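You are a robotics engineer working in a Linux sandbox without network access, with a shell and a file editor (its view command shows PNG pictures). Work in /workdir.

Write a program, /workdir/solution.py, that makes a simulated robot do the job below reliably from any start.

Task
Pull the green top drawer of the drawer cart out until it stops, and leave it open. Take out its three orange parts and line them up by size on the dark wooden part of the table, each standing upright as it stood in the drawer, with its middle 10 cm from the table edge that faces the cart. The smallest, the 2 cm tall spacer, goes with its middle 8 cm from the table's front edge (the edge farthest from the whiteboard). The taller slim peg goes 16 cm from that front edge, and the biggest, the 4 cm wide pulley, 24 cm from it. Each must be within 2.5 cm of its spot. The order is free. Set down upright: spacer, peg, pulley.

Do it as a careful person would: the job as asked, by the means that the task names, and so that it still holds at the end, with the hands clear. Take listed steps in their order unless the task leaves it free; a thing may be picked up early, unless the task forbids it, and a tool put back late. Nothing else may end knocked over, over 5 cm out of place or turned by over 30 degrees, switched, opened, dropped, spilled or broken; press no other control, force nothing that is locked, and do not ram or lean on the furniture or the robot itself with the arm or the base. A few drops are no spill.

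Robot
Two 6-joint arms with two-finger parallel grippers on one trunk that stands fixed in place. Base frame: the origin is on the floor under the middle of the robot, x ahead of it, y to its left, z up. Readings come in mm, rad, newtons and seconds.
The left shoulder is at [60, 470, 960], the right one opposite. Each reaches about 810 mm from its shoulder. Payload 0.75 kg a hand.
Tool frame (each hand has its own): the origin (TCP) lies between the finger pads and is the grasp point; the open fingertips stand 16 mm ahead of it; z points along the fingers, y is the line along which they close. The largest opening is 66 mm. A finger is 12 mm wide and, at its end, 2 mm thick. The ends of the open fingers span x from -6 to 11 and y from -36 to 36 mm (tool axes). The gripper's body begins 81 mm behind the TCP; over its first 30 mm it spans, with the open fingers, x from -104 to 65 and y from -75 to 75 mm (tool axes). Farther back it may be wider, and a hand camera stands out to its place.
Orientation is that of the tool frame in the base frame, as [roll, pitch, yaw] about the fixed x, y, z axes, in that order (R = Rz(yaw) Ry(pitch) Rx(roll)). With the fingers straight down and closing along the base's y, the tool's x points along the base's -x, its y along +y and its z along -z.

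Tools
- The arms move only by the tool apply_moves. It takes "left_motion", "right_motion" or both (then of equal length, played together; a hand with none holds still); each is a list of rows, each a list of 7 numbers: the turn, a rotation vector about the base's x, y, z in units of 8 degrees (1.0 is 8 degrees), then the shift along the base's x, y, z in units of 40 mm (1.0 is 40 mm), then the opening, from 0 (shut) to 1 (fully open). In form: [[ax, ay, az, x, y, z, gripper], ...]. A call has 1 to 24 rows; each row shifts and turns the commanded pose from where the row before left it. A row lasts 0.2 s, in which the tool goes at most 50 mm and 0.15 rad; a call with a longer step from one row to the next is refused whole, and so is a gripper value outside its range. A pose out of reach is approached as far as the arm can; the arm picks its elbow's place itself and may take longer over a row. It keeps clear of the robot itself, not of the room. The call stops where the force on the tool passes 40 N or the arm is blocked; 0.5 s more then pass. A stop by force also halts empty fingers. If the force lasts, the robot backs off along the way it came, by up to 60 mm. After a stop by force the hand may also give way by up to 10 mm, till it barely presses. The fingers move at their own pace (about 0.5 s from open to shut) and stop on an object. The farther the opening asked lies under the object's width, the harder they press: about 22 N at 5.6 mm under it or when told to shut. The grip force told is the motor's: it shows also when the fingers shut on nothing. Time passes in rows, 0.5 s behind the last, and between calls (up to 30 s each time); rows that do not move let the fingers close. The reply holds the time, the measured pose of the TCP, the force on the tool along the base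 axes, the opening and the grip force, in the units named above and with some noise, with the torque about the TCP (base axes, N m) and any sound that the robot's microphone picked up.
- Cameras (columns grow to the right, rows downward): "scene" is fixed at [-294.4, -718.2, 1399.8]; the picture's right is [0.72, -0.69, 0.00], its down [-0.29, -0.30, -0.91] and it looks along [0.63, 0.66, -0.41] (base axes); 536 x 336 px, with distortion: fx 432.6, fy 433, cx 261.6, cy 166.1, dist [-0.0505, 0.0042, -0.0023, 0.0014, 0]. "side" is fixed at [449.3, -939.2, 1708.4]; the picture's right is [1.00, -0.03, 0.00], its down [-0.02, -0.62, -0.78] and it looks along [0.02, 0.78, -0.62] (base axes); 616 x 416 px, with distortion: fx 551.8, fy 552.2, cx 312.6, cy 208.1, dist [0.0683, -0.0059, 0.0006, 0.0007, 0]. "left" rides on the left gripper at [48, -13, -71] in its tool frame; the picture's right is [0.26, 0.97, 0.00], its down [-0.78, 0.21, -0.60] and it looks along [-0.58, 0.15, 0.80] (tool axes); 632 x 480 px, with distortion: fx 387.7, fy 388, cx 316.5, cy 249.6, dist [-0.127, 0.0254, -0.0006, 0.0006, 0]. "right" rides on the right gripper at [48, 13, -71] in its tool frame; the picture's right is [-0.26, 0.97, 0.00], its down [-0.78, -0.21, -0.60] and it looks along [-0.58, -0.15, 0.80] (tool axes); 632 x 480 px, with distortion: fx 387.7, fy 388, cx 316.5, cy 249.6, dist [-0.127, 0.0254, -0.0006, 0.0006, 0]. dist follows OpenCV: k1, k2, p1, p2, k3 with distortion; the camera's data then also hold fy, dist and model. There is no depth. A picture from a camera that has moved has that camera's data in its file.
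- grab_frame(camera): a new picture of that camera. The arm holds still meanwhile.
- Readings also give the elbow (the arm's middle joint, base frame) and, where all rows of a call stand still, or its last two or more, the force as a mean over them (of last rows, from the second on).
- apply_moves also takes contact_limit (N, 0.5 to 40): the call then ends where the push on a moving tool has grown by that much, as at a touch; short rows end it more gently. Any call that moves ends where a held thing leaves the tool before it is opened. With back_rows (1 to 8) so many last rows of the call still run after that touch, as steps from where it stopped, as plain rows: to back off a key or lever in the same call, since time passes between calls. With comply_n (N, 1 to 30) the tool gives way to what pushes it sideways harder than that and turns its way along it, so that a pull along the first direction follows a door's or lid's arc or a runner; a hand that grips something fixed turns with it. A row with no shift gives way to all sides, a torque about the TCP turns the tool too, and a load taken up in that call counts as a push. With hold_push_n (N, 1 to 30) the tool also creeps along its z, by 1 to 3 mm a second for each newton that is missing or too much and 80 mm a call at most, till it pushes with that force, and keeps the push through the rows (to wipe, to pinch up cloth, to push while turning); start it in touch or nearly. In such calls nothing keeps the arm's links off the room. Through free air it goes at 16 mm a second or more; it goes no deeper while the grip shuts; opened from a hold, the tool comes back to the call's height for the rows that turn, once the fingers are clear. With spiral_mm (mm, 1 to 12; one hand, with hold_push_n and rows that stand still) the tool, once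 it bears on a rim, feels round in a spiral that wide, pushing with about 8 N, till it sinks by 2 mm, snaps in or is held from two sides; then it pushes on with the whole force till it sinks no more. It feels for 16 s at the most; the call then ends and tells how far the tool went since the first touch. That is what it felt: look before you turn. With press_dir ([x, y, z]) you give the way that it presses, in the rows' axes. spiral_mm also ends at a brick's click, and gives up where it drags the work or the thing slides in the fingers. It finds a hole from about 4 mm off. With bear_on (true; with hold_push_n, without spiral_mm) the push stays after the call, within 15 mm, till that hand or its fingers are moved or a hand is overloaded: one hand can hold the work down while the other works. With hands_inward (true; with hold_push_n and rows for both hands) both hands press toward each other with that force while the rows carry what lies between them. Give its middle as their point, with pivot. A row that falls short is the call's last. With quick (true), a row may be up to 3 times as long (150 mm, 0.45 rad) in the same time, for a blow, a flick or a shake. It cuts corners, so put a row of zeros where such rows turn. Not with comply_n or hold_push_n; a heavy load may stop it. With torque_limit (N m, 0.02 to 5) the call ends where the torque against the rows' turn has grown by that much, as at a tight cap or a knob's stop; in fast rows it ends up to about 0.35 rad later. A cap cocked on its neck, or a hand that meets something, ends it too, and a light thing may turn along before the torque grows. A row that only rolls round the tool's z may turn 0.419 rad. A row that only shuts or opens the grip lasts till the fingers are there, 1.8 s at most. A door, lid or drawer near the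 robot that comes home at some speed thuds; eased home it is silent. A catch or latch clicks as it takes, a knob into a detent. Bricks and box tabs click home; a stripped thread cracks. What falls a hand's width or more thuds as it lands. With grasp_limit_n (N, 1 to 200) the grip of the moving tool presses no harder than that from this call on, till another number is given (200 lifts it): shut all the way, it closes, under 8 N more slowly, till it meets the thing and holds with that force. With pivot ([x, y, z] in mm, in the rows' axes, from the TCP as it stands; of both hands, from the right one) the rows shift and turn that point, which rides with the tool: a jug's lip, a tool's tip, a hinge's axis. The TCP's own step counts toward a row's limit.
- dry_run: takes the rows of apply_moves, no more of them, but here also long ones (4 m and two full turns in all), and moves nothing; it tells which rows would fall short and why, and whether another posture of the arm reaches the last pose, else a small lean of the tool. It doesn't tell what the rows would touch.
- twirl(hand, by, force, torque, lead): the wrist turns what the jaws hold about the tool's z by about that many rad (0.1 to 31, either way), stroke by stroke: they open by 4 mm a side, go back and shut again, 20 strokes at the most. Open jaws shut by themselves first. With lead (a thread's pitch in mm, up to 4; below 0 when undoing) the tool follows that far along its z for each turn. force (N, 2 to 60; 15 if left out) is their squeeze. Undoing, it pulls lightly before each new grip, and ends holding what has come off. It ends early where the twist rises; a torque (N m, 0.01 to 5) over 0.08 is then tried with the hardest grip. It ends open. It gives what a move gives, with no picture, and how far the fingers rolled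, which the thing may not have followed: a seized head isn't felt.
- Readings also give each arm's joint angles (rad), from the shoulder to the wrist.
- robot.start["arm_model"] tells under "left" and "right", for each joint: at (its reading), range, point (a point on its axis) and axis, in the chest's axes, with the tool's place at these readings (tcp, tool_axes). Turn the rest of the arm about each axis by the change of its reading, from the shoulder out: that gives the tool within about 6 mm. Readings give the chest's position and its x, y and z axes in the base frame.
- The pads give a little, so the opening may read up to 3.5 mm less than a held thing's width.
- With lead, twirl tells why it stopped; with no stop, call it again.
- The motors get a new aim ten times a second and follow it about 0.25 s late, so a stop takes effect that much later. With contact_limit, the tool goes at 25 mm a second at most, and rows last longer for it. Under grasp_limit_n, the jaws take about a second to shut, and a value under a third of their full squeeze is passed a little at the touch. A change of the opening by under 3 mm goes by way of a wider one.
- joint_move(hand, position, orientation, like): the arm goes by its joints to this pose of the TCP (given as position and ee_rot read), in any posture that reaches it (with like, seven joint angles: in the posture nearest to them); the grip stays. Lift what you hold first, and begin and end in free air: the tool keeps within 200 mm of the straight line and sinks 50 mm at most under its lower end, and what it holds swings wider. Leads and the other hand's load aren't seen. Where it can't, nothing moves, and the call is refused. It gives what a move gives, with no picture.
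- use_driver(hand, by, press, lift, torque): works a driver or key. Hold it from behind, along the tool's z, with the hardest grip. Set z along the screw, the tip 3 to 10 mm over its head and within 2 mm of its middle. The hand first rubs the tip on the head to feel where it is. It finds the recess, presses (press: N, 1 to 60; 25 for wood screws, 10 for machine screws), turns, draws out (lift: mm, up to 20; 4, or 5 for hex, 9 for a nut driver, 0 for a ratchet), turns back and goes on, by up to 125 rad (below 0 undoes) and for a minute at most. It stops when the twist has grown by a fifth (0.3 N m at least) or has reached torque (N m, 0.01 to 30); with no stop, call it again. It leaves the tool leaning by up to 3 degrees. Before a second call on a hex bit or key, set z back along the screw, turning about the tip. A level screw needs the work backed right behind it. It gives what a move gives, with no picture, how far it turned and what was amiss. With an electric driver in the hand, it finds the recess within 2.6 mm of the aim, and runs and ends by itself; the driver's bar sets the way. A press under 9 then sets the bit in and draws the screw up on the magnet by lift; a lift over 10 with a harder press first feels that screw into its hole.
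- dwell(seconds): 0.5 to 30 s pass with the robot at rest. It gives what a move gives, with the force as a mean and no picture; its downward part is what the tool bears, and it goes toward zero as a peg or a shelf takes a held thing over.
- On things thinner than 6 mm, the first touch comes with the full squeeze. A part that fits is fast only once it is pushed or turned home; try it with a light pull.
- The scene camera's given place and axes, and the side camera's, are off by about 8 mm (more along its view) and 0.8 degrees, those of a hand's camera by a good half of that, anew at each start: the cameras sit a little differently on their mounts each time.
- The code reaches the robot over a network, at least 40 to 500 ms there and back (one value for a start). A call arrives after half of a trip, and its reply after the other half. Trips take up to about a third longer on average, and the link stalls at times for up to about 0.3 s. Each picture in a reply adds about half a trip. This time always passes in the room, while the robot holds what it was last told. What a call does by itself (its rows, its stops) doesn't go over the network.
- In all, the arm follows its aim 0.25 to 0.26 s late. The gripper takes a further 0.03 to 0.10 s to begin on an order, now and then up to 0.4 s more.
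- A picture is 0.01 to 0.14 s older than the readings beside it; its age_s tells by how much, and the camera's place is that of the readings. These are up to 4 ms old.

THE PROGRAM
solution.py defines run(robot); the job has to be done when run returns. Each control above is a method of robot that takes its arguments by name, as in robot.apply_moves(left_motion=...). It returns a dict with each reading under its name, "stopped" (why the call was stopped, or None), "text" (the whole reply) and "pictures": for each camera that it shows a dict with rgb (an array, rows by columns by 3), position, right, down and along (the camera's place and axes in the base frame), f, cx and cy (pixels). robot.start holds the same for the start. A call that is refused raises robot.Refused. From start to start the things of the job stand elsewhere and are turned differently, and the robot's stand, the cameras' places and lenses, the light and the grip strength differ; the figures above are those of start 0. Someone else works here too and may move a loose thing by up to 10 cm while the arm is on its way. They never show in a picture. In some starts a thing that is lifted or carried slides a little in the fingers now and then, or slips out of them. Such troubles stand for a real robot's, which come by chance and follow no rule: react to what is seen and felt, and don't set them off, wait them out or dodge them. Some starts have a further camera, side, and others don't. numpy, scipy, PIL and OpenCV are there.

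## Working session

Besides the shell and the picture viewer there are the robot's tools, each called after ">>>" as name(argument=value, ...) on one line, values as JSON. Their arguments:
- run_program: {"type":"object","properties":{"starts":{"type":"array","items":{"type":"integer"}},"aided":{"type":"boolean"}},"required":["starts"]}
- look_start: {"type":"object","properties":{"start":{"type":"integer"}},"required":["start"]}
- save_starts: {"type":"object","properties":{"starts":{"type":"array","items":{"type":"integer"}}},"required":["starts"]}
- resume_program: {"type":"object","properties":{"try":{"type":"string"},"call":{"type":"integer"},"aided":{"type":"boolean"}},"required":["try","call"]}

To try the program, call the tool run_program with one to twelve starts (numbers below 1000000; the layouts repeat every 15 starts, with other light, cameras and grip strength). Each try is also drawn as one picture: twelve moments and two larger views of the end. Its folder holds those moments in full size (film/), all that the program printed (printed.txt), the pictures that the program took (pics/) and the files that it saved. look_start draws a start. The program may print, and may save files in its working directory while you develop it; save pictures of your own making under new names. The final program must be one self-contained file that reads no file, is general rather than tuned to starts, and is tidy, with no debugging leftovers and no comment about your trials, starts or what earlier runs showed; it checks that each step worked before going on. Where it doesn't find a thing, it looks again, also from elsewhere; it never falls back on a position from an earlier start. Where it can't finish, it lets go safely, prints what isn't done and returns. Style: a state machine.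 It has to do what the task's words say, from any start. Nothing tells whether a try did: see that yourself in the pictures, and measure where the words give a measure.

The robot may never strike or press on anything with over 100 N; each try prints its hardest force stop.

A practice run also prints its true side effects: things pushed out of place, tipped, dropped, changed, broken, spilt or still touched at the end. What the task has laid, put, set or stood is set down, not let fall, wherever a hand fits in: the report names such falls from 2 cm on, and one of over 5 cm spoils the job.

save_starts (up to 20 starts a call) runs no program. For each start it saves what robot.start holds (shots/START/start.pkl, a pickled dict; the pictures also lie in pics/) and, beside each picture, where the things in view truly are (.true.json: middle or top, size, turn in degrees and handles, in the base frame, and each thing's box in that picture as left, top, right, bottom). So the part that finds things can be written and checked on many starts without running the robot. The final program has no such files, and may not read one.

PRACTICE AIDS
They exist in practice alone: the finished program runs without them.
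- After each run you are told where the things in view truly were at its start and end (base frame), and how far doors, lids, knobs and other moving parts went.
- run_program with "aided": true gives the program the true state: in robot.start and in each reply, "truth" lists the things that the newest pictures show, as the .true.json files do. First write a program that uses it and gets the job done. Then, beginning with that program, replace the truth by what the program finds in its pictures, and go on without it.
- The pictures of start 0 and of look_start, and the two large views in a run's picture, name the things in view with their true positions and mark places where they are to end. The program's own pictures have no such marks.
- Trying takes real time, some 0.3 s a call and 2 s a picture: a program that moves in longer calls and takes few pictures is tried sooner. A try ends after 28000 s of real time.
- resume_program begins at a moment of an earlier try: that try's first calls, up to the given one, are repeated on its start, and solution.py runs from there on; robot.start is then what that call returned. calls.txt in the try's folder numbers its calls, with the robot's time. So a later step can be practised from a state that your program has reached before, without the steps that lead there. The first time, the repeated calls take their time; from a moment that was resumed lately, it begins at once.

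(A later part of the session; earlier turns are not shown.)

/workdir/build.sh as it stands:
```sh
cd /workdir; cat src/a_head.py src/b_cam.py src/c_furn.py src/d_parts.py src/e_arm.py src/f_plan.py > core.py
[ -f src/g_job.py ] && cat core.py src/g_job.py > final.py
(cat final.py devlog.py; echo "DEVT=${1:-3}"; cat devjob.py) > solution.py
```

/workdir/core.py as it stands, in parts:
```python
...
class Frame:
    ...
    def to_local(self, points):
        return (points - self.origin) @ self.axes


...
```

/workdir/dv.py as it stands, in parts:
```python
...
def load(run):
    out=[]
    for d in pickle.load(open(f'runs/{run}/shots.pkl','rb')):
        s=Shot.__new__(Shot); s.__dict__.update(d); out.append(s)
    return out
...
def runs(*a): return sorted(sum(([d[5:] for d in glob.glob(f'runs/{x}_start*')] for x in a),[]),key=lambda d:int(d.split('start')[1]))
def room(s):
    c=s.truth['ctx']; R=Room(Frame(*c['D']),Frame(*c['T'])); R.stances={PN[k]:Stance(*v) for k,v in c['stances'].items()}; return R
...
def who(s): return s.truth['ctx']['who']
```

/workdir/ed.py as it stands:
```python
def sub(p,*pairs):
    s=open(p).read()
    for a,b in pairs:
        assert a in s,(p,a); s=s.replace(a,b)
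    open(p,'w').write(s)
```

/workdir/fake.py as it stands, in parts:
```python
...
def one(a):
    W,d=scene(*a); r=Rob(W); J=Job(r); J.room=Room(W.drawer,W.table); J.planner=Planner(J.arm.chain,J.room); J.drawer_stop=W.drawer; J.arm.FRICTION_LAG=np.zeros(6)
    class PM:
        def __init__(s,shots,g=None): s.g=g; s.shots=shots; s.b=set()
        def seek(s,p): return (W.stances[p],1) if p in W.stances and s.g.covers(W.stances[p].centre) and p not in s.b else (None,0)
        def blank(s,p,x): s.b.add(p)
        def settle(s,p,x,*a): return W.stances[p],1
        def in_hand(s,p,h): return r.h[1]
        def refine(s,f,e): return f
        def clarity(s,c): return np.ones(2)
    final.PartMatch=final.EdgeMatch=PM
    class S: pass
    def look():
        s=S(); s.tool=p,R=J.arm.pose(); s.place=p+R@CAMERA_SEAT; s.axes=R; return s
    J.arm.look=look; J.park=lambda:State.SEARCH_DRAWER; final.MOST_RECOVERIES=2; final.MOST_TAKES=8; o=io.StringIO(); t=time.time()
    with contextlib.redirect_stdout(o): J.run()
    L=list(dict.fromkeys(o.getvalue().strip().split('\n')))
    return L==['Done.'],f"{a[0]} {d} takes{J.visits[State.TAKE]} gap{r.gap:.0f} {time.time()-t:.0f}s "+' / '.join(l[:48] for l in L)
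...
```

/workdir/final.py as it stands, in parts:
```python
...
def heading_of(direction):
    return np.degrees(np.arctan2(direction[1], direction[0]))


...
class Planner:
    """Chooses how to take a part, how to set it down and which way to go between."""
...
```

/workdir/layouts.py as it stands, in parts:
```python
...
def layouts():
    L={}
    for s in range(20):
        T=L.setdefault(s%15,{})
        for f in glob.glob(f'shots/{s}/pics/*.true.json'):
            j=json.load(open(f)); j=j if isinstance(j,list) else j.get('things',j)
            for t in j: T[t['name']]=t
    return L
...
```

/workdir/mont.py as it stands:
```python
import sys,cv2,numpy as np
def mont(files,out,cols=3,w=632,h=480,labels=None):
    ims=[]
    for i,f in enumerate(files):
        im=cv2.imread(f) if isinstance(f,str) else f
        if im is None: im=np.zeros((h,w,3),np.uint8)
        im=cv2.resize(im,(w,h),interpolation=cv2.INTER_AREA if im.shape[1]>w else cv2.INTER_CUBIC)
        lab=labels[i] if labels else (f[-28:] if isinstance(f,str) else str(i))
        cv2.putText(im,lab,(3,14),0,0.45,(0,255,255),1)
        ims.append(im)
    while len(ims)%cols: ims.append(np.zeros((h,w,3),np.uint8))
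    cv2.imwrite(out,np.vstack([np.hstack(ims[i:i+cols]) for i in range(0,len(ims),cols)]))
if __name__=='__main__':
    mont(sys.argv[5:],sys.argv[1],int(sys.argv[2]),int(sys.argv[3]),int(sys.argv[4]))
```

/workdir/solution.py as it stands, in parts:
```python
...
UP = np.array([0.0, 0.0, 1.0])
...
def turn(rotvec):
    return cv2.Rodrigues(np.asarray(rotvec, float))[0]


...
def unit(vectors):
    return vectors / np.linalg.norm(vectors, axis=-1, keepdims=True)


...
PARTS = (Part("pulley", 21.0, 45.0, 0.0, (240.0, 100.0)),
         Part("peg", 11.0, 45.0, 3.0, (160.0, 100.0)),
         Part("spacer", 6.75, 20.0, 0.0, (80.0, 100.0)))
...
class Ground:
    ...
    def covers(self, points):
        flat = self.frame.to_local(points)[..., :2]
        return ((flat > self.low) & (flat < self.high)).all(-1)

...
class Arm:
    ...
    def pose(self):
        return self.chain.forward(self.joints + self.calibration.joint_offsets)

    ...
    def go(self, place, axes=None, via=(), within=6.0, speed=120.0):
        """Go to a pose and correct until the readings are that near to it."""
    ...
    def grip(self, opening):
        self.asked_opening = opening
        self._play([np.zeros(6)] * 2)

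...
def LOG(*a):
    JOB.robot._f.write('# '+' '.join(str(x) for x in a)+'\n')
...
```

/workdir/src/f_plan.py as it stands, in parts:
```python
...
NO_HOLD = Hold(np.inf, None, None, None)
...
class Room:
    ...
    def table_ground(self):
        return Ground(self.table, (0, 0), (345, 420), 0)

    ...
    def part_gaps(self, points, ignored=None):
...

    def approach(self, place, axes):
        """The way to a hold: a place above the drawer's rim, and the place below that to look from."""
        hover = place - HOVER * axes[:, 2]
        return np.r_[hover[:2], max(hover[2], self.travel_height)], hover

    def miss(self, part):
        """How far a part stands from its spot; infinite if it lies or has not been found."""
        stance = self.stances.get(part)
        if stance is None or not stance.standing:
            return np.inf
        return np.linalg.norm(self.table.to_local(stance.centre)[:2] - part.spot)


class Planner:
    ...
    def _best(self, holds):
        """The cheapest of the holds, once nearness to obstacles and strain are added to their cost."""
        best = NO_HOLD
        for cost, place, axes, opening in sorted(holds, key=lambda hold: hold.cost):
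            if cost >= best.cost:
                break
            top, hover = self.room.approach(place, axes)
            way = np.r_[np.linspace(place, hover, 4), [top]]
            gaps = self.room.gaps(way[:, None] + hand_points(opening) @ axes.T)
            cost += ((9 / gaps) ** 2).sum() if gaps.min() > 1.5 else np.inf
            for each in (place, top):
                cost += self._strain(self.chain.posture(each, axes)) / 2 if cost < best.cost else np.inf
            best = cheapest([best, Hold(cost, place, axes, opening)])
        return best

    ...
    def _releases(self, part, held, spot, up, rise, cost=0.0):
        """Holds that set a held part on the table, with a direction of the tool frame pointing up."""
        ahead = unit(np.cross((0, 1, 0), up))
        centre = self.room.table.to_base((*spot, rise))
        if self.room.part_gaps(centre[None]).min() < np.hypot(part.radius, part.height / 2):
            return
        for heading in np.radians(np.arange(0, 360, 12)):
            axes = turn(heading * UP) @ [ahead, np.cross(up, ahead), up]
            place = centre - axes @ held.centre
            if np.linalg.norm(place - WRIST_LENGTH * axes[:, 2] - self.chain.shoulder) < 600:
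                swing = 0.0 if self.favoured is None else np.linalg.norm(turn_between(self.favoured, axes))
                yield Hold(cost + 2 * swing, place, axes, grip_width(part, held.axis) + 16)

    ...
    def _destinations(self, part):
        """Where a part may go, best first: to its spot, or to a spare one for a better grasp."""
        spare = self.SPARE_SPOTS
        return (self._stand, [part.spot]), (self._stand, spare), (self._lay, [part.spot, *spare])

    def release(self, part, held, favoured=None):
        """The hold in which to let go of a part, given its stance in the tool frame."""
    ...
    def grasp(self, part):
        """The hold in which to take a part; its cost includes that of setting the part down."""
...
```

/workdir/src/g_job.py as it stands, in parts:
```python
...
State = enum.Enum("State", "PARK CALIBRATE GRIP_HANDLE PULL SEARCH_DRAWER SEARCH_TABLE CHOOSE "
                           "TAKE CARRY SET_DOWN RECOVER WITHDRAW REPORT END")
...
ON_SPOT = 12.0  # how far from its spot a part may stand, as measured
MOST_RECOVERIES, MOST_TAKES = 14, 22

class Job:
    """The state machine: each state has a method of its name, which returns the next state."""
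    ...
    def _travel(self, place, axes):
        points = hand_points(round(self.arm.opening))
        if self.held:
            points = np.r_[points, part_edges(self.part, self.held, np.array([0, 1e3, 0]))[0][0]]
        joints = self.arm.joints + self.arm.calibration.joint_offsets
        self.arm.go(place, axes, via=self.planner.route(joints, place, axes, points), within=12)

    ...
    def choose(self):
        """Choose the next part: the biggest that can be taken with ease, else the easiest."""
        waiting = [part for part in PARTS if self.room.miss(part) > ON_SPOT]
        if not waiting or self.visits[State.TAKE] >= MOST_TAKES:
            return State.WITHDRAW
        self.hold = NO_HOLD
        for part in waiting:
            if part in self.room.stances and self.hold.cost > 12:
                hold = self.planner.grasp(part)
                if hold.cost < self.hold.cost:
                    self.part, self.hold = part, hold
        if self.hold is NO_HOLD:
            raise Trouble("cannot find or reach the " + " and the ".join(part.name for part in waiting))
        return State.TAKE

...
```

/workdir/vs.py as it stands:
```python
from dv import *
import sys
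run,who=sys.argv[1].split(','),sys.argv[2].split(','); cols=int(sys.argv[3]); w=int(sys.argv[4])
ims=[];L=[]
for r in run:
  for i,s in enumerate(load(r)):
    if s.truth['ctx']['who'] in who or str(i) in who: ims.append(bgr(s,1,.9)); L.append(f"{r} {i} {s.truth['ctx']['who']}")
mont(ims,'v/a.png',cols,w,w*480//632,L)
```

>>> run_program(starts=[23,24,25,27,28,30,31,32,33,34])

```text
start 23: the program ran to its end; ended at 387 s after 222 calls; force stops 0; side effects: none; picture: runs/013_start23/film.png
truly, at the start (base frame, mm): green cart drawer middle [815.0, -300.0, 800.0], slid to 26.0 (shut 0.0, open 260.0); long printed spacer middle [700.0, -217.0, 797.0], turned -99.0 degrees; solid printed peg middle [694.0, -286.0, 809.0], turned 18.0 degrees; printed pulley middle [763.0, -229.0, 809.0], turned -8.0 degrees; heat shrink pack middle [717.0, -340.0, 872.0], turned -90.0 degrees; sticky note block middle [653.0, -225.0, 727.0], turned -82.0 degrees; voltage converter board middle [657.0, 76.0, 748.0], turned 118.0 degrees; bus adapter board middle [662.0, 130.0, 746.0], turned -29.0 degrees
truly, at the end (base frame, mm): green cart drawer middle [581.0, -300.0, 800.0], slid to 260.0 (shut 0.0, open 260.0); long printed spacer middle [356.0, -20.0, 750.0], turned -158.0 degrees; solid printed peg middle [437.0, -18.0, 762.0], turned -169.0 degrees; printed pulley middle [518.0, -20.0, 762.0], turned -44.0 degrees; printed mount block middle [550.0, 470.0, 748.0], turned -87.0 degrees; printed mount block middle [550.0, 535.0, 748.0], turned -95.0 degrees; heat shrink pack middle [717.0, -340.0, 872.0], turned -90.0 degrees
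truly, parts that move: green cart drawer slides from 0 (shut) to 260 (open) mm: 26 at the start, 26 to 260 on the way, 260 at the end; upper maroon cart drawer slides from 0 (shut) to 260 (open) mm: 112 at the start, 112 to 112 on the way, 112 at the end; lower maroon cart drawer slides from 0 (shut) to 260 (open) mm: 60 at the start, 60 to 60 on the way, 60 at the end; block three brass insert slides from 0 (shut) to 4 (open) mm: 0 at the start, 0 to 0 on the way, 0 at the end; orange cart drawer slides from 0 (shut) to 260 (open) mm: 0 at the start, 0 to 0 on the way, 0 at the end; yellow cart drawer slides from 0 (shut) to 260 (open) mm: 0 at the start, 0 to 0 on the way, 0 at the end
Done.

start 24: the program ran to its end; ended at 350 s after 225 calls; force stops 0; side effects: none; picture: runs/013_start24/film.png
truly, at the start (base frame, mm): green cart drawer middle [815.0, -300.0, 800.0], slid to 26.0 (shut 0.0, open 260.0); long printed spacer middle [735.0, -215.0, 797.0], turned -151.0 degrees; work table top [762.0, 490.0, 740.0], turned -90.0 degrees; solid printed peg middle [740.0, -288.0, 809.0], turned -132.0 degrees; printed pulley middle [798.0, -217.0, 809.0], turned -80.0 degrees; heat shrink pack middle [717.0, -340.0, 872.0], turned -90.0 degrees; voltage converter board middle [657.0, 76.0, 748.0], turned 118.0 degrees; sticky note block middle [653.0, -225.0, 727.0], turned -82.0 degrees; bus adapter board middle [662.0, 130.0, 746.0], turned -29.0 degrees; bus adapter board middle [661.0, 180.0, 746.0], turned 164.0 degrees; signal wire middle [594.0, 284.0, 741.0]; signal wire middle [596.0, 286.0, 741.0]
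truly, at the end (base frame, mm): green cart drawer middle [581.0, -300.0, 800.0], slid to 260.0 (shut 0.0, open 260.0); long printed spacer middle [355.0, -18.0, 750.0], turned 129.0 degrees; work table top [762.0, 490.0, 740.0], turned -90.0 degrees; solid printed peg middle [437.0, -18.0, 762.0], turned 175.0 degrees; printed pulley middle [517.0, -19.0, 762.0], turned -133.0 degrees; block three brass insert middle [550.0, 470.0, 757.0], slid to 0.0 (shut 0.0, open 4.0); printed mount block middle [550.0, 470.0, 748.0], turned -87.0 degrees; block two brass insert middle [550.0, 535.0, 757.0], slid to 0.0 (shut 0.0, open 4.0); printed mount block middle [550.0, 535.0, 748.0], turned -95.0 degrees; heat shrink pack middle [717.0, -340.0, 872.0], turned -90.0 degrees
truly, parts that move: green cart drawer slides from 0 (shut) to 260 (open) mm: 26 at the start, 26 to 260 on the way, 260 at the end; block three brass insert slides from 0 (shut) to 4 (open) mm: 0 at the start, 0 to 0 on the way, 0 at the end; block two brass insert slides from 0 (shut) to 4 (open) mm: 0 at the start, 0 to 0 on the way, 0 at the end; upper maroon cart drawer slides from 0 (shut) to 260 (open) mm: 112 at the start, 112 to 112 on the way, 112 at the end; lower maroon cart drawer slides from 0 (shut) to 260 (open) mm: 60 at the start, 60 to 60 on the way, 60 at the end; orange cart drawer slides from 0 (shut) to 260 (open) mm: 0 at the start, 0 to 0 on the way, 0 at the end
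Done.

start 25: the program ran to its end; ended at 384 s after 221 calls; force stops 0; side effects: none; picture: runs/013_start25/film.png
truly, at the start (base frame, mm): green cart drawer middle [815.0, -200.0, 800.0], slid to 26.0 (shut 0.0, open 260.0); long printed spacer middle [712.0, -155.0, 797.0], turned 62.0 degrees; work table top [763.0, 590.0, 740.0], turned -90.0 degrees; solid printed peg middle [762.0, -309.0, 809.0], turned -82.0 degrees; heat shrink pack middle [717.0, -240.0, 872.0], turned -90.0 degrees; sticky note block middle [653.0, -125.0, 727.0], turned -82.0 degrees; voltage converter board middle [657.0, 176.0, 748.0], turned 118.0 degrees
truly, at the end (base frame, mm): green cart drawer middle [581.0, -200.0, 800.0], slid to 260.0 (shut 0.0, open 260.0); work table top [763.0, 590.0, 740.0], turned -90.0 degrees; solid printed peg middle [433.0, 81.0, 762.0], turned 45.0 degrees; printed pulley middle [516.0, 81.0, 762.0], turned 133.0 degrees; heat shrink pack middle [717.0, -240.0, 872.0], turned -90.0 degrees; signal wire middle [594.0, 384.0, 741.0]; printed mount block middle [550.0, 570.0, 748.0], turned -87.0 degrees; signal wire middle [596.0, 386.0, 741.0]
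truly, parts that move: green cart drawer slides from 0 (shut) to 260 (open) mm: 26 at the start, 26 to 260 on the way, 260 at the end; upper maroon cart drawer slides from 0 (shut) to 260 (open) mm: 112 at the start, 112 to 112 on the way, 112 at the end; lower maroon cart drawer slides from 0 (shut) to 260 (open) mm: 60 at the start, 60 to 60 on the way, 60 at the end; orange cart drawer slides from 0 (shut) to 260 (open) mm: 0 at the start, 0 to 0 on the way, 0 at the end; yellow cart drawer slides from 0 (shut) to 260 (open) mm: 0 at the start, 0 to 0 on the way, 0 at the end
Done.

start 27: the program ran to its end; ended at 361 s after 224 calls; force stops 0; side effects: none; picture: runs/013_start27/film.png
truly, at the start (base frame, mm): green cart drawer middle [815.0, -250.0, 800.0], slid to 26.0 (shut 0.0, open 260.0); long printed spacer middle [714.0, -148.0, 797.0], turned -108.0 degrees; work table top [763.0, 540.0, 740.0], turned -90.0 degrees; solid printed peg middle [744.0, -362.0, 809.0], turned -58.0 degrees; printed pulley middle [765.0, -261.0, 809.0], turned -80.0 degrees; heat shrink pack middle [717.0, -290.0, 872.0], turned -90.0 degrees; sticky note block middle [653.0, -175.0, 727.0], turned -82.0 degrees; upper maroon cart drawer middle [729.0, -250.0, 715.0], slid to 112.0 (shut 0.0, open 260.0)
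truly, at the end (base frame, mm): green cart drawer middle [581.0, -250.0, 800.0], slid to 260.0 (shut 0.0, open 260.0); long printed spacer middle [354.0, 30.0, 750.0], turned 174.0 degrees; work table top [763.0, 540.0, 740.0], turned -90.0 degrees; solid printed peg middle [434.0, 30.0, 762.0], turned 56.0 degrees; printed pulley middle [515.0, 30.0, 762.0], turned 1.0 degrees; printed mount block middle [550.0, 520.0, 748.0], turned -87.0 degrees; heat shrink pack middle [717.0, -290.0, 872.0], turned -90.0 degrees; signal wire middle [594.0, 334.0, 741.0]; signal wire middle [596.0, 336.0, 741.0]; printed mount block middle [550.0, 585.0, 748.0], turned -95.0 degrees
truly, parts that move: green cart drawer slides from 0 (shut) to 260 (open) mm: 26 at the start, 26 to 260 on the way, 260 at the end; upper maroon cart drawer slides from 0 (shut) to 260 (open) mm: 112 at the start, 112 to 112 on the way, 112 at the end; lower maroon cart drawer slides from 0 (shut) to 260 (open) mm: 60 at the start, 60 to 60 on the way, 60 at the end; orange cart drawer slides from 0 (shut) to 260 (open) mm: 0 at the start, 0 to 0 on the way, 0 at the end
Done.

start 28: the program ran to its end; ended at 356 s after 217 calls; force stops 0; side effects: none; picture: runs/013_start28/film.png
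truly, at the start (base frame, mm): green cart drawer middle [815.0, -250.0, 800.0], slid to 26.0 (shut 0.0, open 260.0); work table top [762.0, 540.0, 740.0], turned -90.0 degrees; solid printed peg middle [764.0, -308.0, 809.0], turned -18.0 degrees; printed pulley middle [820.0, -204.0, 809.0], turned 59.0 degrees; heat shrink pack middle [717.0, -290.0, 872.0], turned -90.0 degrees; voltage converter board middle [657.0, 126.0, 748.0], turned 118.0 degrees; bus adapter board middle [662.0, 180.0, 746.0], turned -29.0 degrees
truly, at the end (base frame, mm): green cart drawer middle [581.0, -250.0, 800.0], slid to 260.0 (shut 0.0, open 260.0); long printed spacer middle [355.0, 30.0, 750.0], turned 82.0 degrees; work table top [762.0, 540.0, 740.0], turned -90.0 degrees; solid printed peg middle [434.0, 28.0, 762.0], turned 63.0 degrees; printed pulley middle [516.0, 31.0, 762.0], turned 63.0 degrees; printed mount block middle [550.0, 520.0, 748.0], turned -87.0 degrees; signal wire middle [594.0, 334.0, 741.0]; signal wire middle [596.0, 336.0, 741.0]; heat shrink pack middle [717.0, -290.0, 872.0], turned -90.0 degrees; printed mount block middle [550.0, 585.0, 748.0], turned -95.0 degrees
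truly, parts that move: green cart drawer slides from 0 (shut) to 260 (open) mm: 26 at the start, 26 to 260 on the way, 260 at the end; upper maroon cart drawer slides from 0 (shut) to 260 (open) mm: 112 at the start, 112 to 112 on the way, 112 at the end; lower maroon cart drawer slides from 0 (shut) to 260 (open) mm: 60 at the start, 60 to 60 on the way, 60 at the end; block three brass insert slides from 0 (shut) to 4 (open) mm: 0 at the start, 0 to 0 on the way, 0 at the end; orange cart drawer slides from 0 (shut) to 260 (open) mm: 0 at the start, 0 to 0 on the way, 0 at the end
Done.

start 30: the program ran to its end; ended at 367 s after 219 calls; force stops 0; side effects: none; picture: runs/013_start30/film.png
truly, at the start (base frame, mm): green cart drawer middle [865.0, -250.0, 800.0], slid to 26.0 (shut 0.0, open 260.0); solid printed peg middle [761.0, -239.0, 809.0], turned -68.0 degrees; printed pulley middle [820.0, -192.0, 809.0], turned -92.0 degrees; heat shrink pack middle [767.0, -290.0, 872.0], turned -90.0 degrees
truly, at the end (base frame, mm): green cart drawer middle [631.0, -250.0, 800.0], slid to 260.0 (shut 0.0, open 260.0); long printed spacer middle [405.0, 30.0, 750.0], turned -76.0 degrees; solid printed peg middle [483.0, 30.0, 762.0], turned -165.0 degrees; printed pulley middle [566.0, 29.0, 762.0], turned -161.0 degrees
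truly, parts that move: green cart drawer slides from 0 (shut) to 260 (open) mm: 26 at the start, 26 to 260 on the way, 260 at the end; upper maroon cart drawer slides from 0 (shut) to 260 (open) mm: 112 at the start, 112 to 112 on the way, 112 at the end; block three brass insert slides from 0 (shut) to 4 (open) mm: 0 at the start, 0 to 0 on the way, 0 at the end; lower maroon cart drawer slides from 0 (shut) to 260 (open) mm: 60 at the start, 60 to 60 on the way, 60 at the end; orange cart drawer slides from 0 (shut) to 260 (open) mm: 0 at the start, 0 to 0 on the way, 0 at the end; yellow cart drawer slides from 0 (shut) to 260 (open) mm: 0 at the start, 0 to 0 on the way, 0 at the end
Done.

start 31: the program ran to its end; ended at 415 s after 237 calls; force stops 0; side effects: none; picture: runs/013_start31/film.png
truly, at the start (base frame, mm): green cart drawer middle [815.0, -250.0, 800.0], slid to 26.0 (shut 0.0, open 260.0); work table top [762.0, 540.0, 740.0], turned -90.0 degrees; solid printed peg middle [722.0, -297.0, 809.0], turned 37.0 degrees; printed pulley middle [799.0, -236.0, 809.0], turned -2.0 degrees; heat shrink pack middle [717.0, -290.0, 872.0], turned -90.0 degrees; upper maroon cart drawer middle [729.0, -250.0, 715.0], slid to 112.0 (shut 0.0, open 260.0); sanding sheet pack middle [825.0, -205.0, 879.0], turned 180.0 degrees
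truly, at the end (base frame, mm): green cart drawer middle [581.0, -250.0, 800.0], slid to 260.0 (shut 0.0, open 260.0); long printed spacer middle [356.0, 32.0, 750.0], turned -158.0 degrees; work table top [762.0, 540.0, 740.0], turned -90.0 degrees; solid printed peg middle [436.0, 32.0, 762.0], turned -53.0 degrees; printed pulley middle [514.0, 31.0, 762.0], turned 71.0 degrees; printed mount block middle [550.0, 520.0, 748.0], turned -87.0 degrees; signal wire middle [594.0, 334.0, 741.0]; signal wire middle [596.0, 336.0, 741.0]; heat shrink pack middle [717.0, -290.0, 872.0], turned -90.0 degrees; printed mount block middle [550.0, 585.0, 748.0], turned -95.0 degrees
truly, parts that move: green cart drawer slides from 0 (shut) to 260 (open) mm: 26 at the start, 26 to 260 on the way, 260 at the end; upper maroon cart drawer slides from 0 (shut) to 260 (open) mm: 112 at the start, 112 to 112 on the way, 112 at the end; lower maroon cart drawer slides from 0 (shut) to 260 (open) mm: 60 at the start, 60 to 60 on the way, 60 at the end; block three brass insert slides from 0 (shut) to 4 (open) mm: 0 at the start, 0 to 0 on the way, 0 at the end; orange cart drawer slides from 0 (shut) to 260 (open) mm: 0 at the start, 0 to 0 on the way, 0 at the end; yellow cart drawer slides from 0 (shut) to 260 (open) mm: 0 at the start, 0 to 0 on the way, 0 at the end
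Done.

start 32: the program ran to its end; ended at 358 s after 222 calls; force stops 0; side effects: none; picture: runs/013_start32/film.png
truly, at the start (base frame, mm): green cart drawer middle [815.0, -250.0, 800.0], slid to 26.0 (shut 0.0, open 260.0); long printed spacer middle [722.0, -180.0, 797.0], turned 43.0 degrees; solid printed peg middle [723.0, -313.0, 809.0], turned 0.0 degrees; printed pulley middle [801.0, -281.0, 809.0], turned -25.0 degrees; heat shrink pack middle [717.0, -290.0, 872.0], turned -90.0 degrees; voltage converter board middle [657.0, 126.0, 748.0], turned 118.0 degrees; sticky note block middle [653.0, -175.0, 727.0], turned -82.0 degrees; bus adapter board middle [662.0, 180.0, 746.0], turned -29.0 degrees; bus adapter board middle [661.0, 230.0, 746.0], turned 164.0 degrees; signal wire middle [594.0, 334.0, 741.0]; signal wire middle [596.0, 336.0, 741.0]
truly, at the end (base frame, mm): green cart drawer middle [581.0, -250.0, 800.0], slid to 260.0 (shut 0.0, open 260.0); long printed spacer middle [355.0, 29.0, 750.0], turned -10.0 degrees; work table top [763.0, 540.0, 740.0], turned -90.0 degrees; solid printed peg middle [433.0, 27.0, 762.0], turned 141.0 degrees; printed pulley middle [517.0, 30.0, 762.0], turned 63.0 degrees; printed mount block middle [550.0, 520.0, 748.0], turned -87.0 degrees; heat shrink pack middle [717.0, -290.0, 872.0], turned -90.0 degrees; signal wire middle [594.0, 334.0, 741.0]; signal wire middle [596.0, 336.0, 741.0]; printed mount block middle [550.0, 585.0, 748.0], turned -95.0 degrees
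truly, parts that move: green cart drawer slides from 0 (shut) to 260 (open) mm: 26 at the start, 26 to 260 on the way, 260 at the end; upper maroon cart drawer slides from 0 (shut) to 260 (open) mm: 112 at the start, 112 to 112 on the way, 112 at the end; lower maroon cart drawer slides from 0 (shut) to 260 (open) mm: 60 at the start, 60 to 60 on the way, 60 at the end; block three brass insert slides from 0 (shut) to 4 (open) mm: 0 at the start, 0 to 0 on the way, 0 at the end; block two brass insert slides from 0 (shut) to 4 (open) mm: 0 at the start, 0 to 0 on the way, 0 at the end; orange cart drawer slides from 0 (shut) to 260 (open) mm: 0 at the start, 0 to 0 on the way, 0 at the end
Done.

start 33: the program ran to its end; ended at 423 s after 232 calls; force stops 0; side effects: none; picture: runs/013_start33/film.png
truly, at the start (base frame, mm): green cart drawer middle [815.0, -250.0, 800.0], slid to 26.0 (shut 0.0, open 260.0); work table top [763.0, 540.0, 740.0], turned -90.0 degrees; solid printed peg middle [753.0, -339.0, 809.0], turned 27.0 degrees; printed pulley middle [825.0, -150.0, 809.0], turned 164.0 degrees; heat shrink pack middle [717.0, -290.0, 872.0], turned -90.0 degrees; sticky note block middle [653.0, -175.0, 727.0], turned -82.0 degrees; upper maroon cart drawer middle [729.0, -250.0, 715.0], slid to 112.0 (shut 0.0, open 260.0); sanding sheet pack middle [825.0, -205.0, 879.0], turned 180.0 degrees
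truly, at the end (base frame, mm): green cart drawer middle [581.0, -250.0, 800.0], slid to 259.9 (shut 0.0, open 260.0); long printed spacer middle [356.0, 32.0, 750.0], turned 55.0 degrees; work table top [763.0, 540.0, 740.0], turned -90.0 degrees; solid printed peg middle [434.0, 29.0, 762.0], turned 138.0 degrees; printed pulley middle [517.0, 31.0, 762.0], turned 122.0 degrees; printed mount block middle [550.0, 520.0, 748.0], turned -87.0 degrees; heat shrink pack middle [717.0, -290.0, 872.0], turned -90.0 degrees; signal wire middle [594.0, 334.0, 741.0]; signal wire middle [596.0, 336.0, 741.0]; printed mount block middle [550.0, 585.0, 748.0], turned -95.0 degrees
truly, parts that move: green cart drawer slides from 0 (shut) to 260 (open) mm: 26 at the start, 26 to 260 on the way, 259.9 at the end; upper maroon cart drawer slides from 0 (shut) to 260 (open) mm: 112 at the start, 112 to 112 on the way, 112 at the end; lower maroon cart drawer slides from 0 (shut) to 260 (open) mm: 60 at the start, 60 to 60 on the way, 60 at the end; orange cart drawer slides from 0 (shut) to 260 (open) mm: 0 at the start, 0 to 0 on the way, 0 at the end
Done.

start 34: the program ran to its end; ended at 392 s after 229 calls; force stops 0; side effects: none; picture: runs/013_start34/film.png
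truly, at the start (base frame, mm): green cart drawer middle [815.0, -200.0, 800.0], slid to 26.0 (shut 0.0, open 260.0); work table top [763.0, 590.0, 740.0], turned -90.0 degrees; solid printed peg middle [756.0, -292.0, 809.0], turned 64.0 degrees; printed pulley middle [795.0, -176.0, 809.0], turned 54.0 degrees; heat shrink pack middle [717.0, -240.0, 872.0], turned -90.0 degrees; voltage converter board middle [657.0, 176.0, 748.0], turned 118.0 degrees; sticky note block middle [653.0, -125.0, 727.0], turned -82.0 degrees; bus adapter board middle [662.0, 230.0, 746.0], turned -29.0 degrees
truly, at the end (base frame, mm): green cart drawer middle [581.0, -200.0, 800.0], slid to 260.0 (shut 0.0, open 260.0); long printed spacer middle [356.0, 80.0, 750.0], turned -25.0 degrees; work table top [763.0, 590.0, 740.0], turned -90.0 degrees; solid printed peg middle [435.0, 77.0, 762.0], turned -161.0 degrees; printed pulley middle [516.0, 81.0, 762.0], turned 42.0 degrees; heat shrink pack middle [717.0, -240.0, 872.0], turned -90.0 degrees; printed mount block middle [550.0, 570.0, 748.0], turned -87.0 degrees; signal wire middle [594.0, 384.0, 741.0]; signal wire middle [596.0, 386.0, 741.0]
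truly, parts that move: green cart drawer slides from 0 (shut) to 260 (open) mm: 26 at the start, 26 to 260 on the way, 260 at the end; upper maroon cart drawer slides from 0 (shut) to 260 (open) mm: 112 at the start, 112 to 112 on the way, 112 at the end; lower maroon cart drawer slides from 0 (shut) to 260 (open) mm: 60 at the start, 60 to 60 on the way, 60 at the end; orange cart drawer slides from 0 (shut) to 260 (open) mm: 0 at the start, 0 to 0 on the way, 0 at the end; yellow cart drawer slides from 0 (shut) to 260 (open) mm: 0 at the start, 0 to 0 on the way, 0 at the end
Done.
```

```bash
cd /workdir; cp final.py final_v2.py; python3 an.py 013 | cut -c1-300; grep "settle spacer" runs/013_start25/spy.txt | tail -3; python3 vs.py 013_start25 search_table 3 500; cat v/ltable.txt | tail -13 | cut -c1-150
```

```text
013_start23 | pul d(0,1) t0/-1 r0.0 z-3 | peg d(-1,2) t0/-1 r0.0 z-3 | spa d(-1,1) t0/-1 r0.0 z-1
013_start24 | pul d(-1,0) t0/-1 r0.0 z-1 | peg d(-1,0) t0/-1 r0.0 z+0 | spa d(-1,1) t-0/-1 r0.0 z-0
013_start25 | pul d(-0,1) t-0/-1 r0.0 z-3 | peg d(-2,4) t0/-1 r0.0 z-1 | spa d(-0,0) t-0/-1 r0.0 z-0
013_start27 | pul d(-1,1) t-0/-1 r0.0 z-6 | peg d(-2,2) t-0/-1 r0.0 z-3 | spa d(-1,1) t0/-1 r0.0 z+0
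013_start28 | pul d(-0,1) t0/-1 r0.0 z-5 | peg d(-2,1) t-0/-1 r0.0 z+0 | spa d(1,0) t-0/-1 r0.0 z+4
013_start30 | pul d(0,1) t-0/-1 r0.0 z-5 | peg d(-1,4) t-0/-1 r0.0 z-3 | spa d(0,1) t0/-1 r0.0 z+0
013_start31 | pul d(0,1) t-0/-1 r0.0 z+1 | peg d(0,0) t0/-1 r0.0 z-2 | spa d(-2,2) t-0/-1 r0.0 z-1
013_start32 | pul d(1,2) t0/-1 r0.0 z-3 | peg d(-1,3) t0/-1 r0.0 z-1 | spa d(0,1) t-0/-1 r0.0 z-1
013_start33 | pul d(-1,2) t0/-1 r0.0 z-3 | peg d(-2,3) t0/-1 r0.0 z-4 | spa d(-1,2) t0/-1 r0.0 z-2
013_start34 | pul d(0,1) t-0/-1 r0.0 z-0 | peg d(-2,4) t0/-1 r0.0 z-1 | spa d(-0,2) t0/-1 r0.0 z-1
# settle spacer [348.1  86.  742.6] [0.0, 0.0, 1.0] 1.09
# settle spacer [350.5  88.  738.7] [-0.79, -0.62, 0.0] 0.87
# settle spacer [350.5  88.  738.7] [0.79, 0.62, 0.0] 0.87
18 815,-300 pulley [179. 119.] 11 takes8 gap8 679s Not done: the pulley is not seen standing on its
19 815,-250 pulley [212. 134.] -112 takes3 gap8 11s Done.
20 815,-250 peg [170.  88.] -44 takes3 gap8 41s Done.
21 865,-250 peg [ 67. 117.] 105 takes8 gap8 289s Not done: the peg is not seen standing on its sp
22 815,-200 peg [244. 152.] 5 takes1 gap8 9s CHOOSE: cannot find or reach the peg / Not done: the peg is not seen standing on its sp
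23 815,-300 peg [ 79. 120.] -46 takes2 gap8 7s Done.
24 815,-250 peg [166. 109.] 153 takes3 gap8 55s Done.
25 815,-250 spacer [41. 56.] -58 takes1 gap5 7s Done.
26 865,-250 spacer [99. 28.] -177 takes1 gap5 9s Done.
27 815,-200 spacer [118.  41.] 109 takes2 gap5 64s Done.
28 815,-300 spacer [260. 141.] 53 takes0 gap69 5s CHOOSE: cannot find or reach the spacer / Not done: the spacer is not seen standing on its
29 815,-250 spacer [71. 24.] -95 takes1 gap5 7s Done.
18 clean
```

View /workdir/v/a.png

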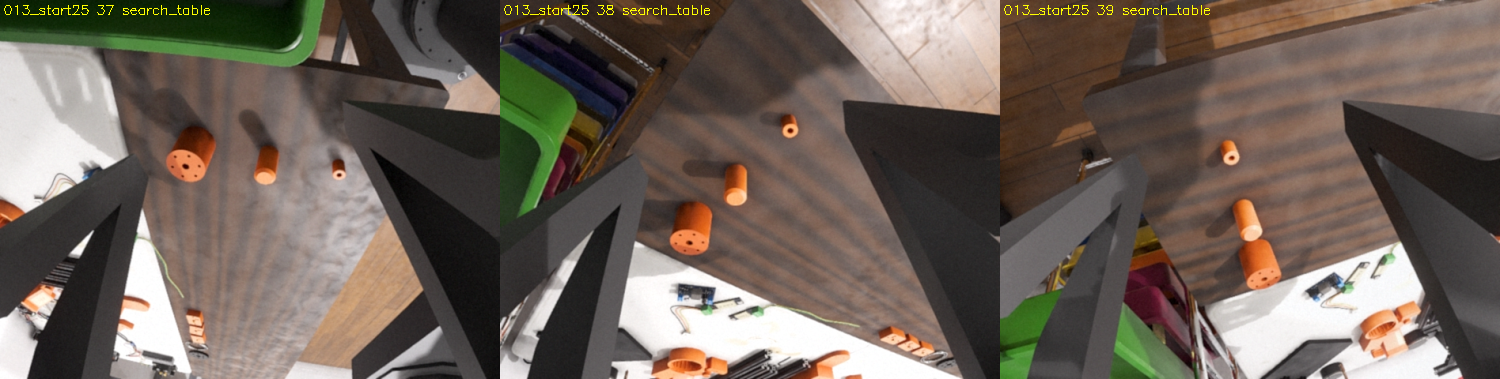

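View /workdir/runs/013_start25/film.png

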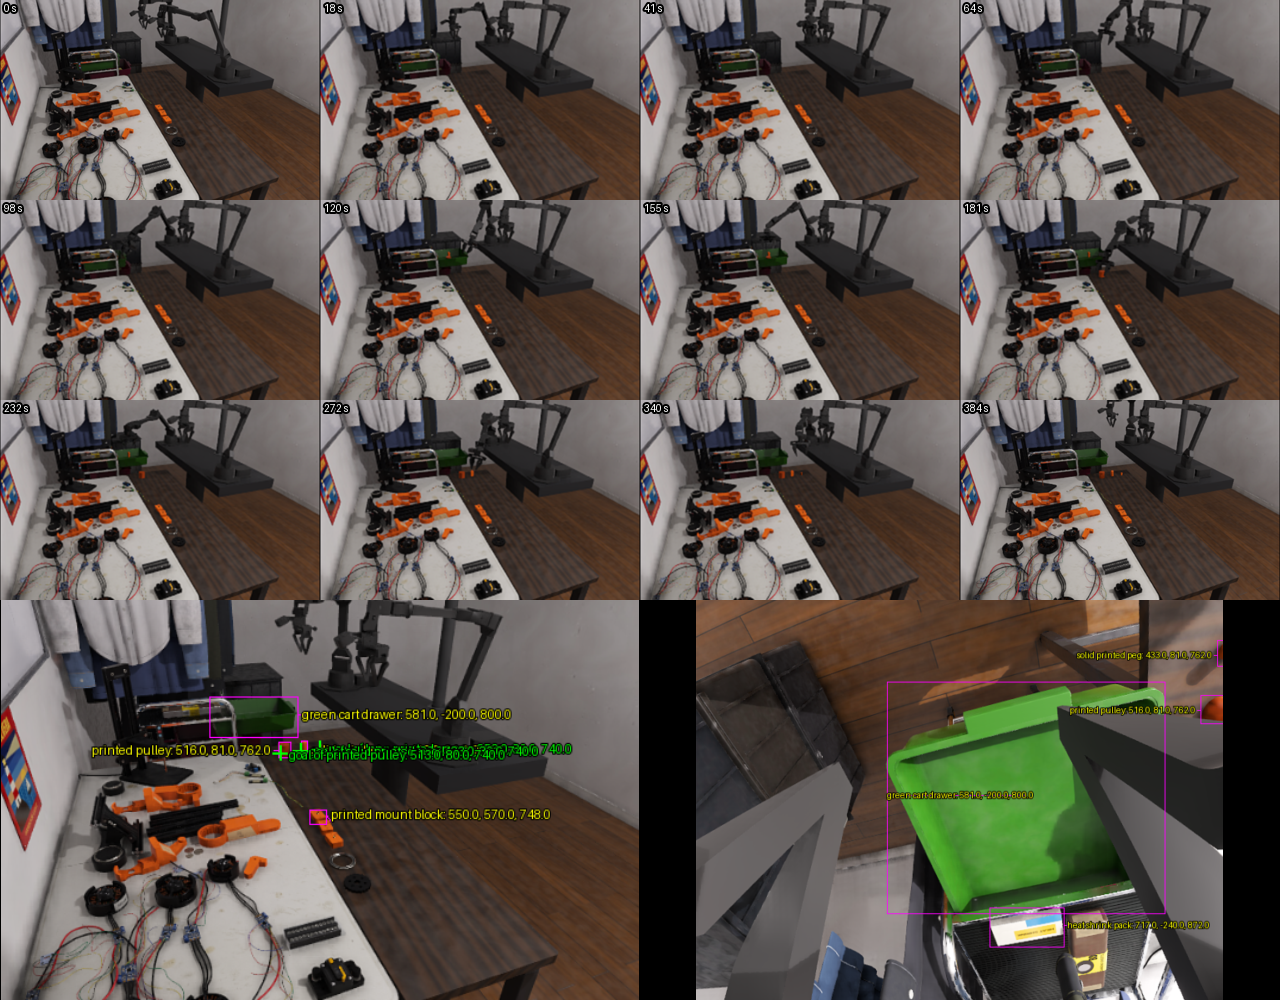

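```bash
cd /workdir && cat > fk1.py <<'E'
import sys,fake,final
from final import *
def desc(h):
    if h.cost==np.inf: return 'NONE'
    y=h.axes[:,1]; return f"c{h.cost:.1f} h{np.degrees(np.arctan2(-y[0],y[1])):.0f} l{np.degrees(np.arcsin(-h.axes[2,0])):.0f} o{h.opening:.0f} {h.place}"
g,r=Planner.grasp,Planner.release
def G(s,p):
    h=g(s,p); x=s.room.stances[p]; print('grasp',p.name,x.centre,f'{heading_of(x.axis):.0f}' if not x.standing else 'up',desc(h),file=sys.stderr); return h
def R(s,p,h,f=None):
    o=r(s,p,h,f)
    if f is None: print('  release',np.round(h.axis,2).tolist(),desc(o),file=sys.stderr)
    return o
Planner.grasp,Planner.release=G,R
for a in sys.argv[2:]: print(fake.one((int(a),sys.argv[1]))[1],file=sys.stderr)
E
sed -i 's/final.MOST_TAKES=8/final.MOST_TAKES=6/' fake.py
(timeout 200 python3 fk1.py ltable 4 2>&1 | head -9 | cut -c1-120 > v/o1.txt &  timeout 200 python3 fk1.py ltable 7 2>&1 | head -9 | cut -c1-120 > v/o2.txt; wait); cat v/o1.txt v/o2.txt
```

```text
grasp pulley [412.  66. 761.] 141 c87.7 h51 l22 o65 [413.  67. 765.]
grasp peg [ 517. -296.  810.] up c42.7 h60 l-0 o42 [ 519. -294.  812.]
grasp spacer [ 499. -194.  797.] up c4.3 h90 l12 o34 [ 499. -193.  808.]
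  release [-0.21, 0.0, -0.98] c1.6 h48 l12 o30 [354.  31. 761.]
grasp pulley [412.  66. 761.] 141 c88.4 h51 l22 o65 [413.  67. 765.]
grasp peg [ 517. -296.  810.] up c42.7 h60 l-0 o42 [ 519. -294.  812.]
  release [0.0, 0.0, -1.0] c1.0 h48 l-0 o38 [325. -13. 766.]
grasp pulley [412.  66. 761.] 141 NONE
grasp peg [323. -15. 762.] up c42.8 h45 l-0 o42 [325. -13. 766.]
grasp peg [372.  54. 751.] 81 c66.4 h81 l12 o42 [372.  55. 761.]
grasp spacer [ 483. -107.  797.] up c45.3 h90 l12 o34 [ 483. -105.  808.]
  release [-0.21, 0.0, -0.98] c1.8 h12 l12 o30 [325.  35. 761.]
grasp peg [372.  54. 751.] 81 NONE
grasp spacer [323.  35. 750.] up c44.5 h15 l12 o34 [325.  35. 761.]
  release [-0.21, -0.0, -0.98] c1.8 h12 l12 o30 [325.  35. 761.]
grasp peg [372.  54. 751.] 81 NONE
grasp spacer [323.  35. 750.] up c44.5 h15 l12 o34 [325.  35. 761.]
  release [-0.21, -0.0, -0.98] c1.8 h12 l12 o30 [325.  35. 761.]
```

```bash
cd /workdir && head -30 tp.py | cut -c1-200; cat layouts.py | head -20 | cut -c1-200; ls runs/013_start25 runs/013_start25/pics | head -20
```

```text
import os; os.environ['OMP_NUM_THREADS']='1'; os.environ['OPENBLAS_NUM_THREADS']='1'
from dv import *
from layouts import layouts
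import time, multiprocessing as mp
ch=Chain(pickle.load(open('shots/0/start.pkl','rb')),'right')
def desc(h,R):
    if h.cost==np.inf: return 'NONE'
    y=h.axes[:,1]; hd=np.degrees(np.arctan2(-y[0],y[1])); ln=np.degrees(np.arcsin(-h.axes[2,0]))
    return f"c{h.cost:.0f} h{hd:.0f} l{ln:.0f} o{h.opening:.0f} q{np.degrees(ch.posture(h.place,h.axes)[2:]).astype(int)}"
def setup(s):
    T=layouts()[s]; c=np.array(T['green cart drawer']['centre']); rng=np.random.default_rng(s)
    D=Frame([c[0]-159-234,c[1],852],0); Tb=Frame([c[0]-542,c[1]+180,740],0); R=Room(D,Tb)
    for p,k,df in zip(PARTS,('printed pulley','solid printed peg','long printed spacer'),([140,40,-42.5],[0,0,0],[50,85,-55])):
        R.stances[p]=Stance(np.array(T[k]['centre'])-[234,0,0] if k in T else D.to_base(df),UP)
    return R,Planner(ch,R)
def one(s):
    out=''
    for order in ([0,1,2],):
        R,P=setup(s); t=time.time(); out+=f'{s} {order}'
        for i in order:
            p=PARTS[i]; g=P.grasp(p); st=R.stances.pop(p)
            r=P.release(p,Stance((st.centre-g.place)@g.axes,st.axis@g.axes)) if g.cost<np.inf else g
            out+=f' | {desc(g,R)} > {desc(r,R)}' if 1 else f' {g.cost:.0f}/{r.cost:.0f}'
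            R.stances[p]=Stance(R.table.to_base([*p.spot,p.height/2]),UP)
        out+=f' {time.time()-t:.0f}s; '
    return out
if __name__=='__main__':
    for o in mp.Pool().imap(one,range(15)): print(o,flush=True)
import json,glob,numpy as np,pickle
def layouts():
    L={}
    for s in range(20):
        T=L.setdefault(s%15,{})
        for f in glob.glob(f'shots/{s}/pics/*.true.json'):
            j=json.load(open(f)); j=j if isinstance(j,list) else j.get('things',j)
            for t in j: T[t['name']]=t
    return L
if __name__=='__main__':
    for s,T in layouts().items(): print(s,[T.get(k,{}).get('centre') for k in ('green cart drawer','printed pulley','solid printed peg','long printed spacer')])
runs/013_start25:
calls.txt
film
film.png
pics
printed.txt
shots.pkl
solution.py
spy.txt

runs/013_start25/pics:
000_left.json
000_left.png
000_right.json
000_right.png
000_scene.json
000_scene.png
000_side.json
000_side.png
006_right.json
```

```bash
cd /workdir && cat > mv.py <<'E'
from dv import *
from layouts import layouts
L=layouts()
for r in runs(*sys.argv[1:]):
    T=L[int(r.split('start')[1])%15]; c=np.array(T['green cart drawer']['centre']); o=[]
    S=load(r); s=[x for x in S if who(x)=='take'][0]; R=room(s)
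    for p,st in R.stances.items():
        if TN[p.name] in T: o.append(int(np.linalg.norm(R.drawer.to_local(st.centre)[:2]-(np.array(T[TN[p.name]]['centre'])-c+[159,0,0])[:2])))
    print(r[9:],o,end='; ')
E
python3 mv.py 010 013
```

```text
20 [1, 1]; 21 [0, 0, 0]; 22 [0, 2]; 23 [0, 0, 1]; 23 [0, 1, 2]; 24 [1, 1, 1]; 25 [0]; 26 [1]; 27 [1, 1]; 28 [0, 1]; 29 [1, 0]; 30 [0, 0, 0]; 31 [0, 1, 1]; 32 [0, 1, 1]; 33 [0, 1]; 34 [0, 1]; 
```

```bash
cd /workdir && python3 - <<'E'
from ed import sub
sub('src/g_job.py',('''        """Choose the next part: the biggest that can be taken with ease, else the easiest."""
        waiting = [part for part in PARTS if self.room.miss(part) > ON_SPOT]
        if not waiting or self.visits[State.TAKE] >= MOST_TAKES:
            return State.WITHDRAW
        self.hold = NO_HOLD
        for part in waiting:
            if part in self.room.stances and self.hold.cost > 12:
                hold = self.planner.grasp(part)
                if hold.cost < self.hold.cost:
                    self.part, self.hold = part, hold
''','''        """Choose the next part: a fallen one, else the biggest that is easy to take, else the easiest."""
        room, stances = self.room, self.room.stances
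        waiting = [part for part in PARTS if room.miss(part) > ON_SPOT]
        if not waiting or self.visits[State.TAKE] >= MOST_TAKES:
            return State.WITHDRAW
        movable = [part for part in PARTS
                   if part in stances and (part in waiting or room.near_fallen(stances[part].centre))]
        self.hold = NO_HOLD
        for part in sorted(movable, key=lambda each: stances[each].standing):
            hold = self.planner.grasp(part)
            if hold.cost < self.hold.cost:
                self.part, self.hold = part, hold
                if hold.cost < EASY_COST or not stances[part].standing:
                    break
'''),('MOST_RECOVERIES, MOST_TAKES = 14, 22','EASY_COST = 12.0\nMOST_RECOVERIES, MOST_TAKES = 14, 22'))
sub('src/f_plan.py',('''    def approach(self, place, axes):''','''    def near_fallen(self, place):
        """Whether a part at this place would keep the hand from a fallen one."""
        return any(not stance.standing and np.linalg.norm(stance.centre - place) < 85
                   for stance in self.stances.values())

    def approach(self, place, axes):'''),
('''        if self.room.part_gaps(centre[None]).min() < np.hypot(part.radius, part.height / 2):
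''','''        taken = self.room.part_gaps(centre[None]).min() < np.hypot(part.radius, part.height / 2)
        if taken or self.room.near_fallen(centre):
'''),
('''        best = NO_HOLD
        del self.room.stances[part]
        for detours, (way, spots) in enumerate(self._destinations(part)[:2 if stance.standing else 3]):
''','''        best, destinations = NO_HOLD, self._destinations(part)
        if stance.standing:
            may_stay = self.room.table_ground().covers(stance.centre) and not self.room.near_fallen(stance.centre)
            destinations = destinations[:1 if may_stay else 2]
        del self.room.stances[part]
        for detours, (way, spots) in enumerate(destinations):
'''))
E
cat > devdrop.py <<'E'

_carry=Job.carry; _DROP={}
def carry(self):
    if not _DROP:
        n=int(abs(self.robot.start['right_position'][0]*10+self.robot.start['left_position'][1]*70)); rng=np.random.default_rng(n+SEED)
        _DROP.update(part=PARTS[rng.integers(3)],where=rng.choice(['drawer','table']),tilt=rng.normal(size=3)*(1,1,0)*.45,off=rng.normal(size=3)*(15,15,0))
    if _DROP['part'] is self.part:
        _DROP['part']=None; a=self.arm
        if _DROP['where']=='table':
            h=self.planner.release(self.part,self.held); top,hov=self.room.approach(h.place,h.axes); self._travel(top,h.axes); a.go(hov+20*UP+_DROP['off'],h.axes)
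        p,R=a.pose()
        for k in (1,-1,.5,0):
            try: a.go(p,turn(k*unit(_DROP['tilt'])*.6)@R); break
            except Trouble: pass
        a.grip(60); a.go(p,R); a.grip(0); LOG('DROPPED',self.part.name,_DROP['where']); print('staged drop:',self.part.name,_DROP['where'])
    return _carry(self)
Job.carry=carry
E
sh build.sh 5; (echo "SEED=0"; cat devdrop.py) >> solution.py; python3 -c "
import solution,pickle,numpy as np
for s in range(20):
    st=pickle.load(open(f'shots/{s}/start.pkl','rb')); n=int(abs(st['right_position'][0]*10+st['left_position'][1]*70)); rng=np.random.default_rng(n)
    print(s,solution.PARTS[rng.integers(3)].name,rng.choice(['drawer','table']),end='; ')"
sed -i 's/final.MOST_TAKES=6/final.MOST_TAKES=8/' fake.py; nohup python3 fake.py ltable 0 30 > v/ltable.txt 2>&1 &
```

```text
0 spacer drawer; 1 pulley drawer; 2 pulley table; 3 peg drawer; 4 peg drawer; 5 pulley drawer; 6 pulley drawer; 7 pulley drawer; 8 spacer table; 9 peg table; 10 spacer drawer; 11 spacer drawer; 12 peg table; 13 peg table; 14 spacer drawer; 15 peg drawer; 16 spacer table; 17 peg table; 18 spacer drawer; 19 spacer table; 
```

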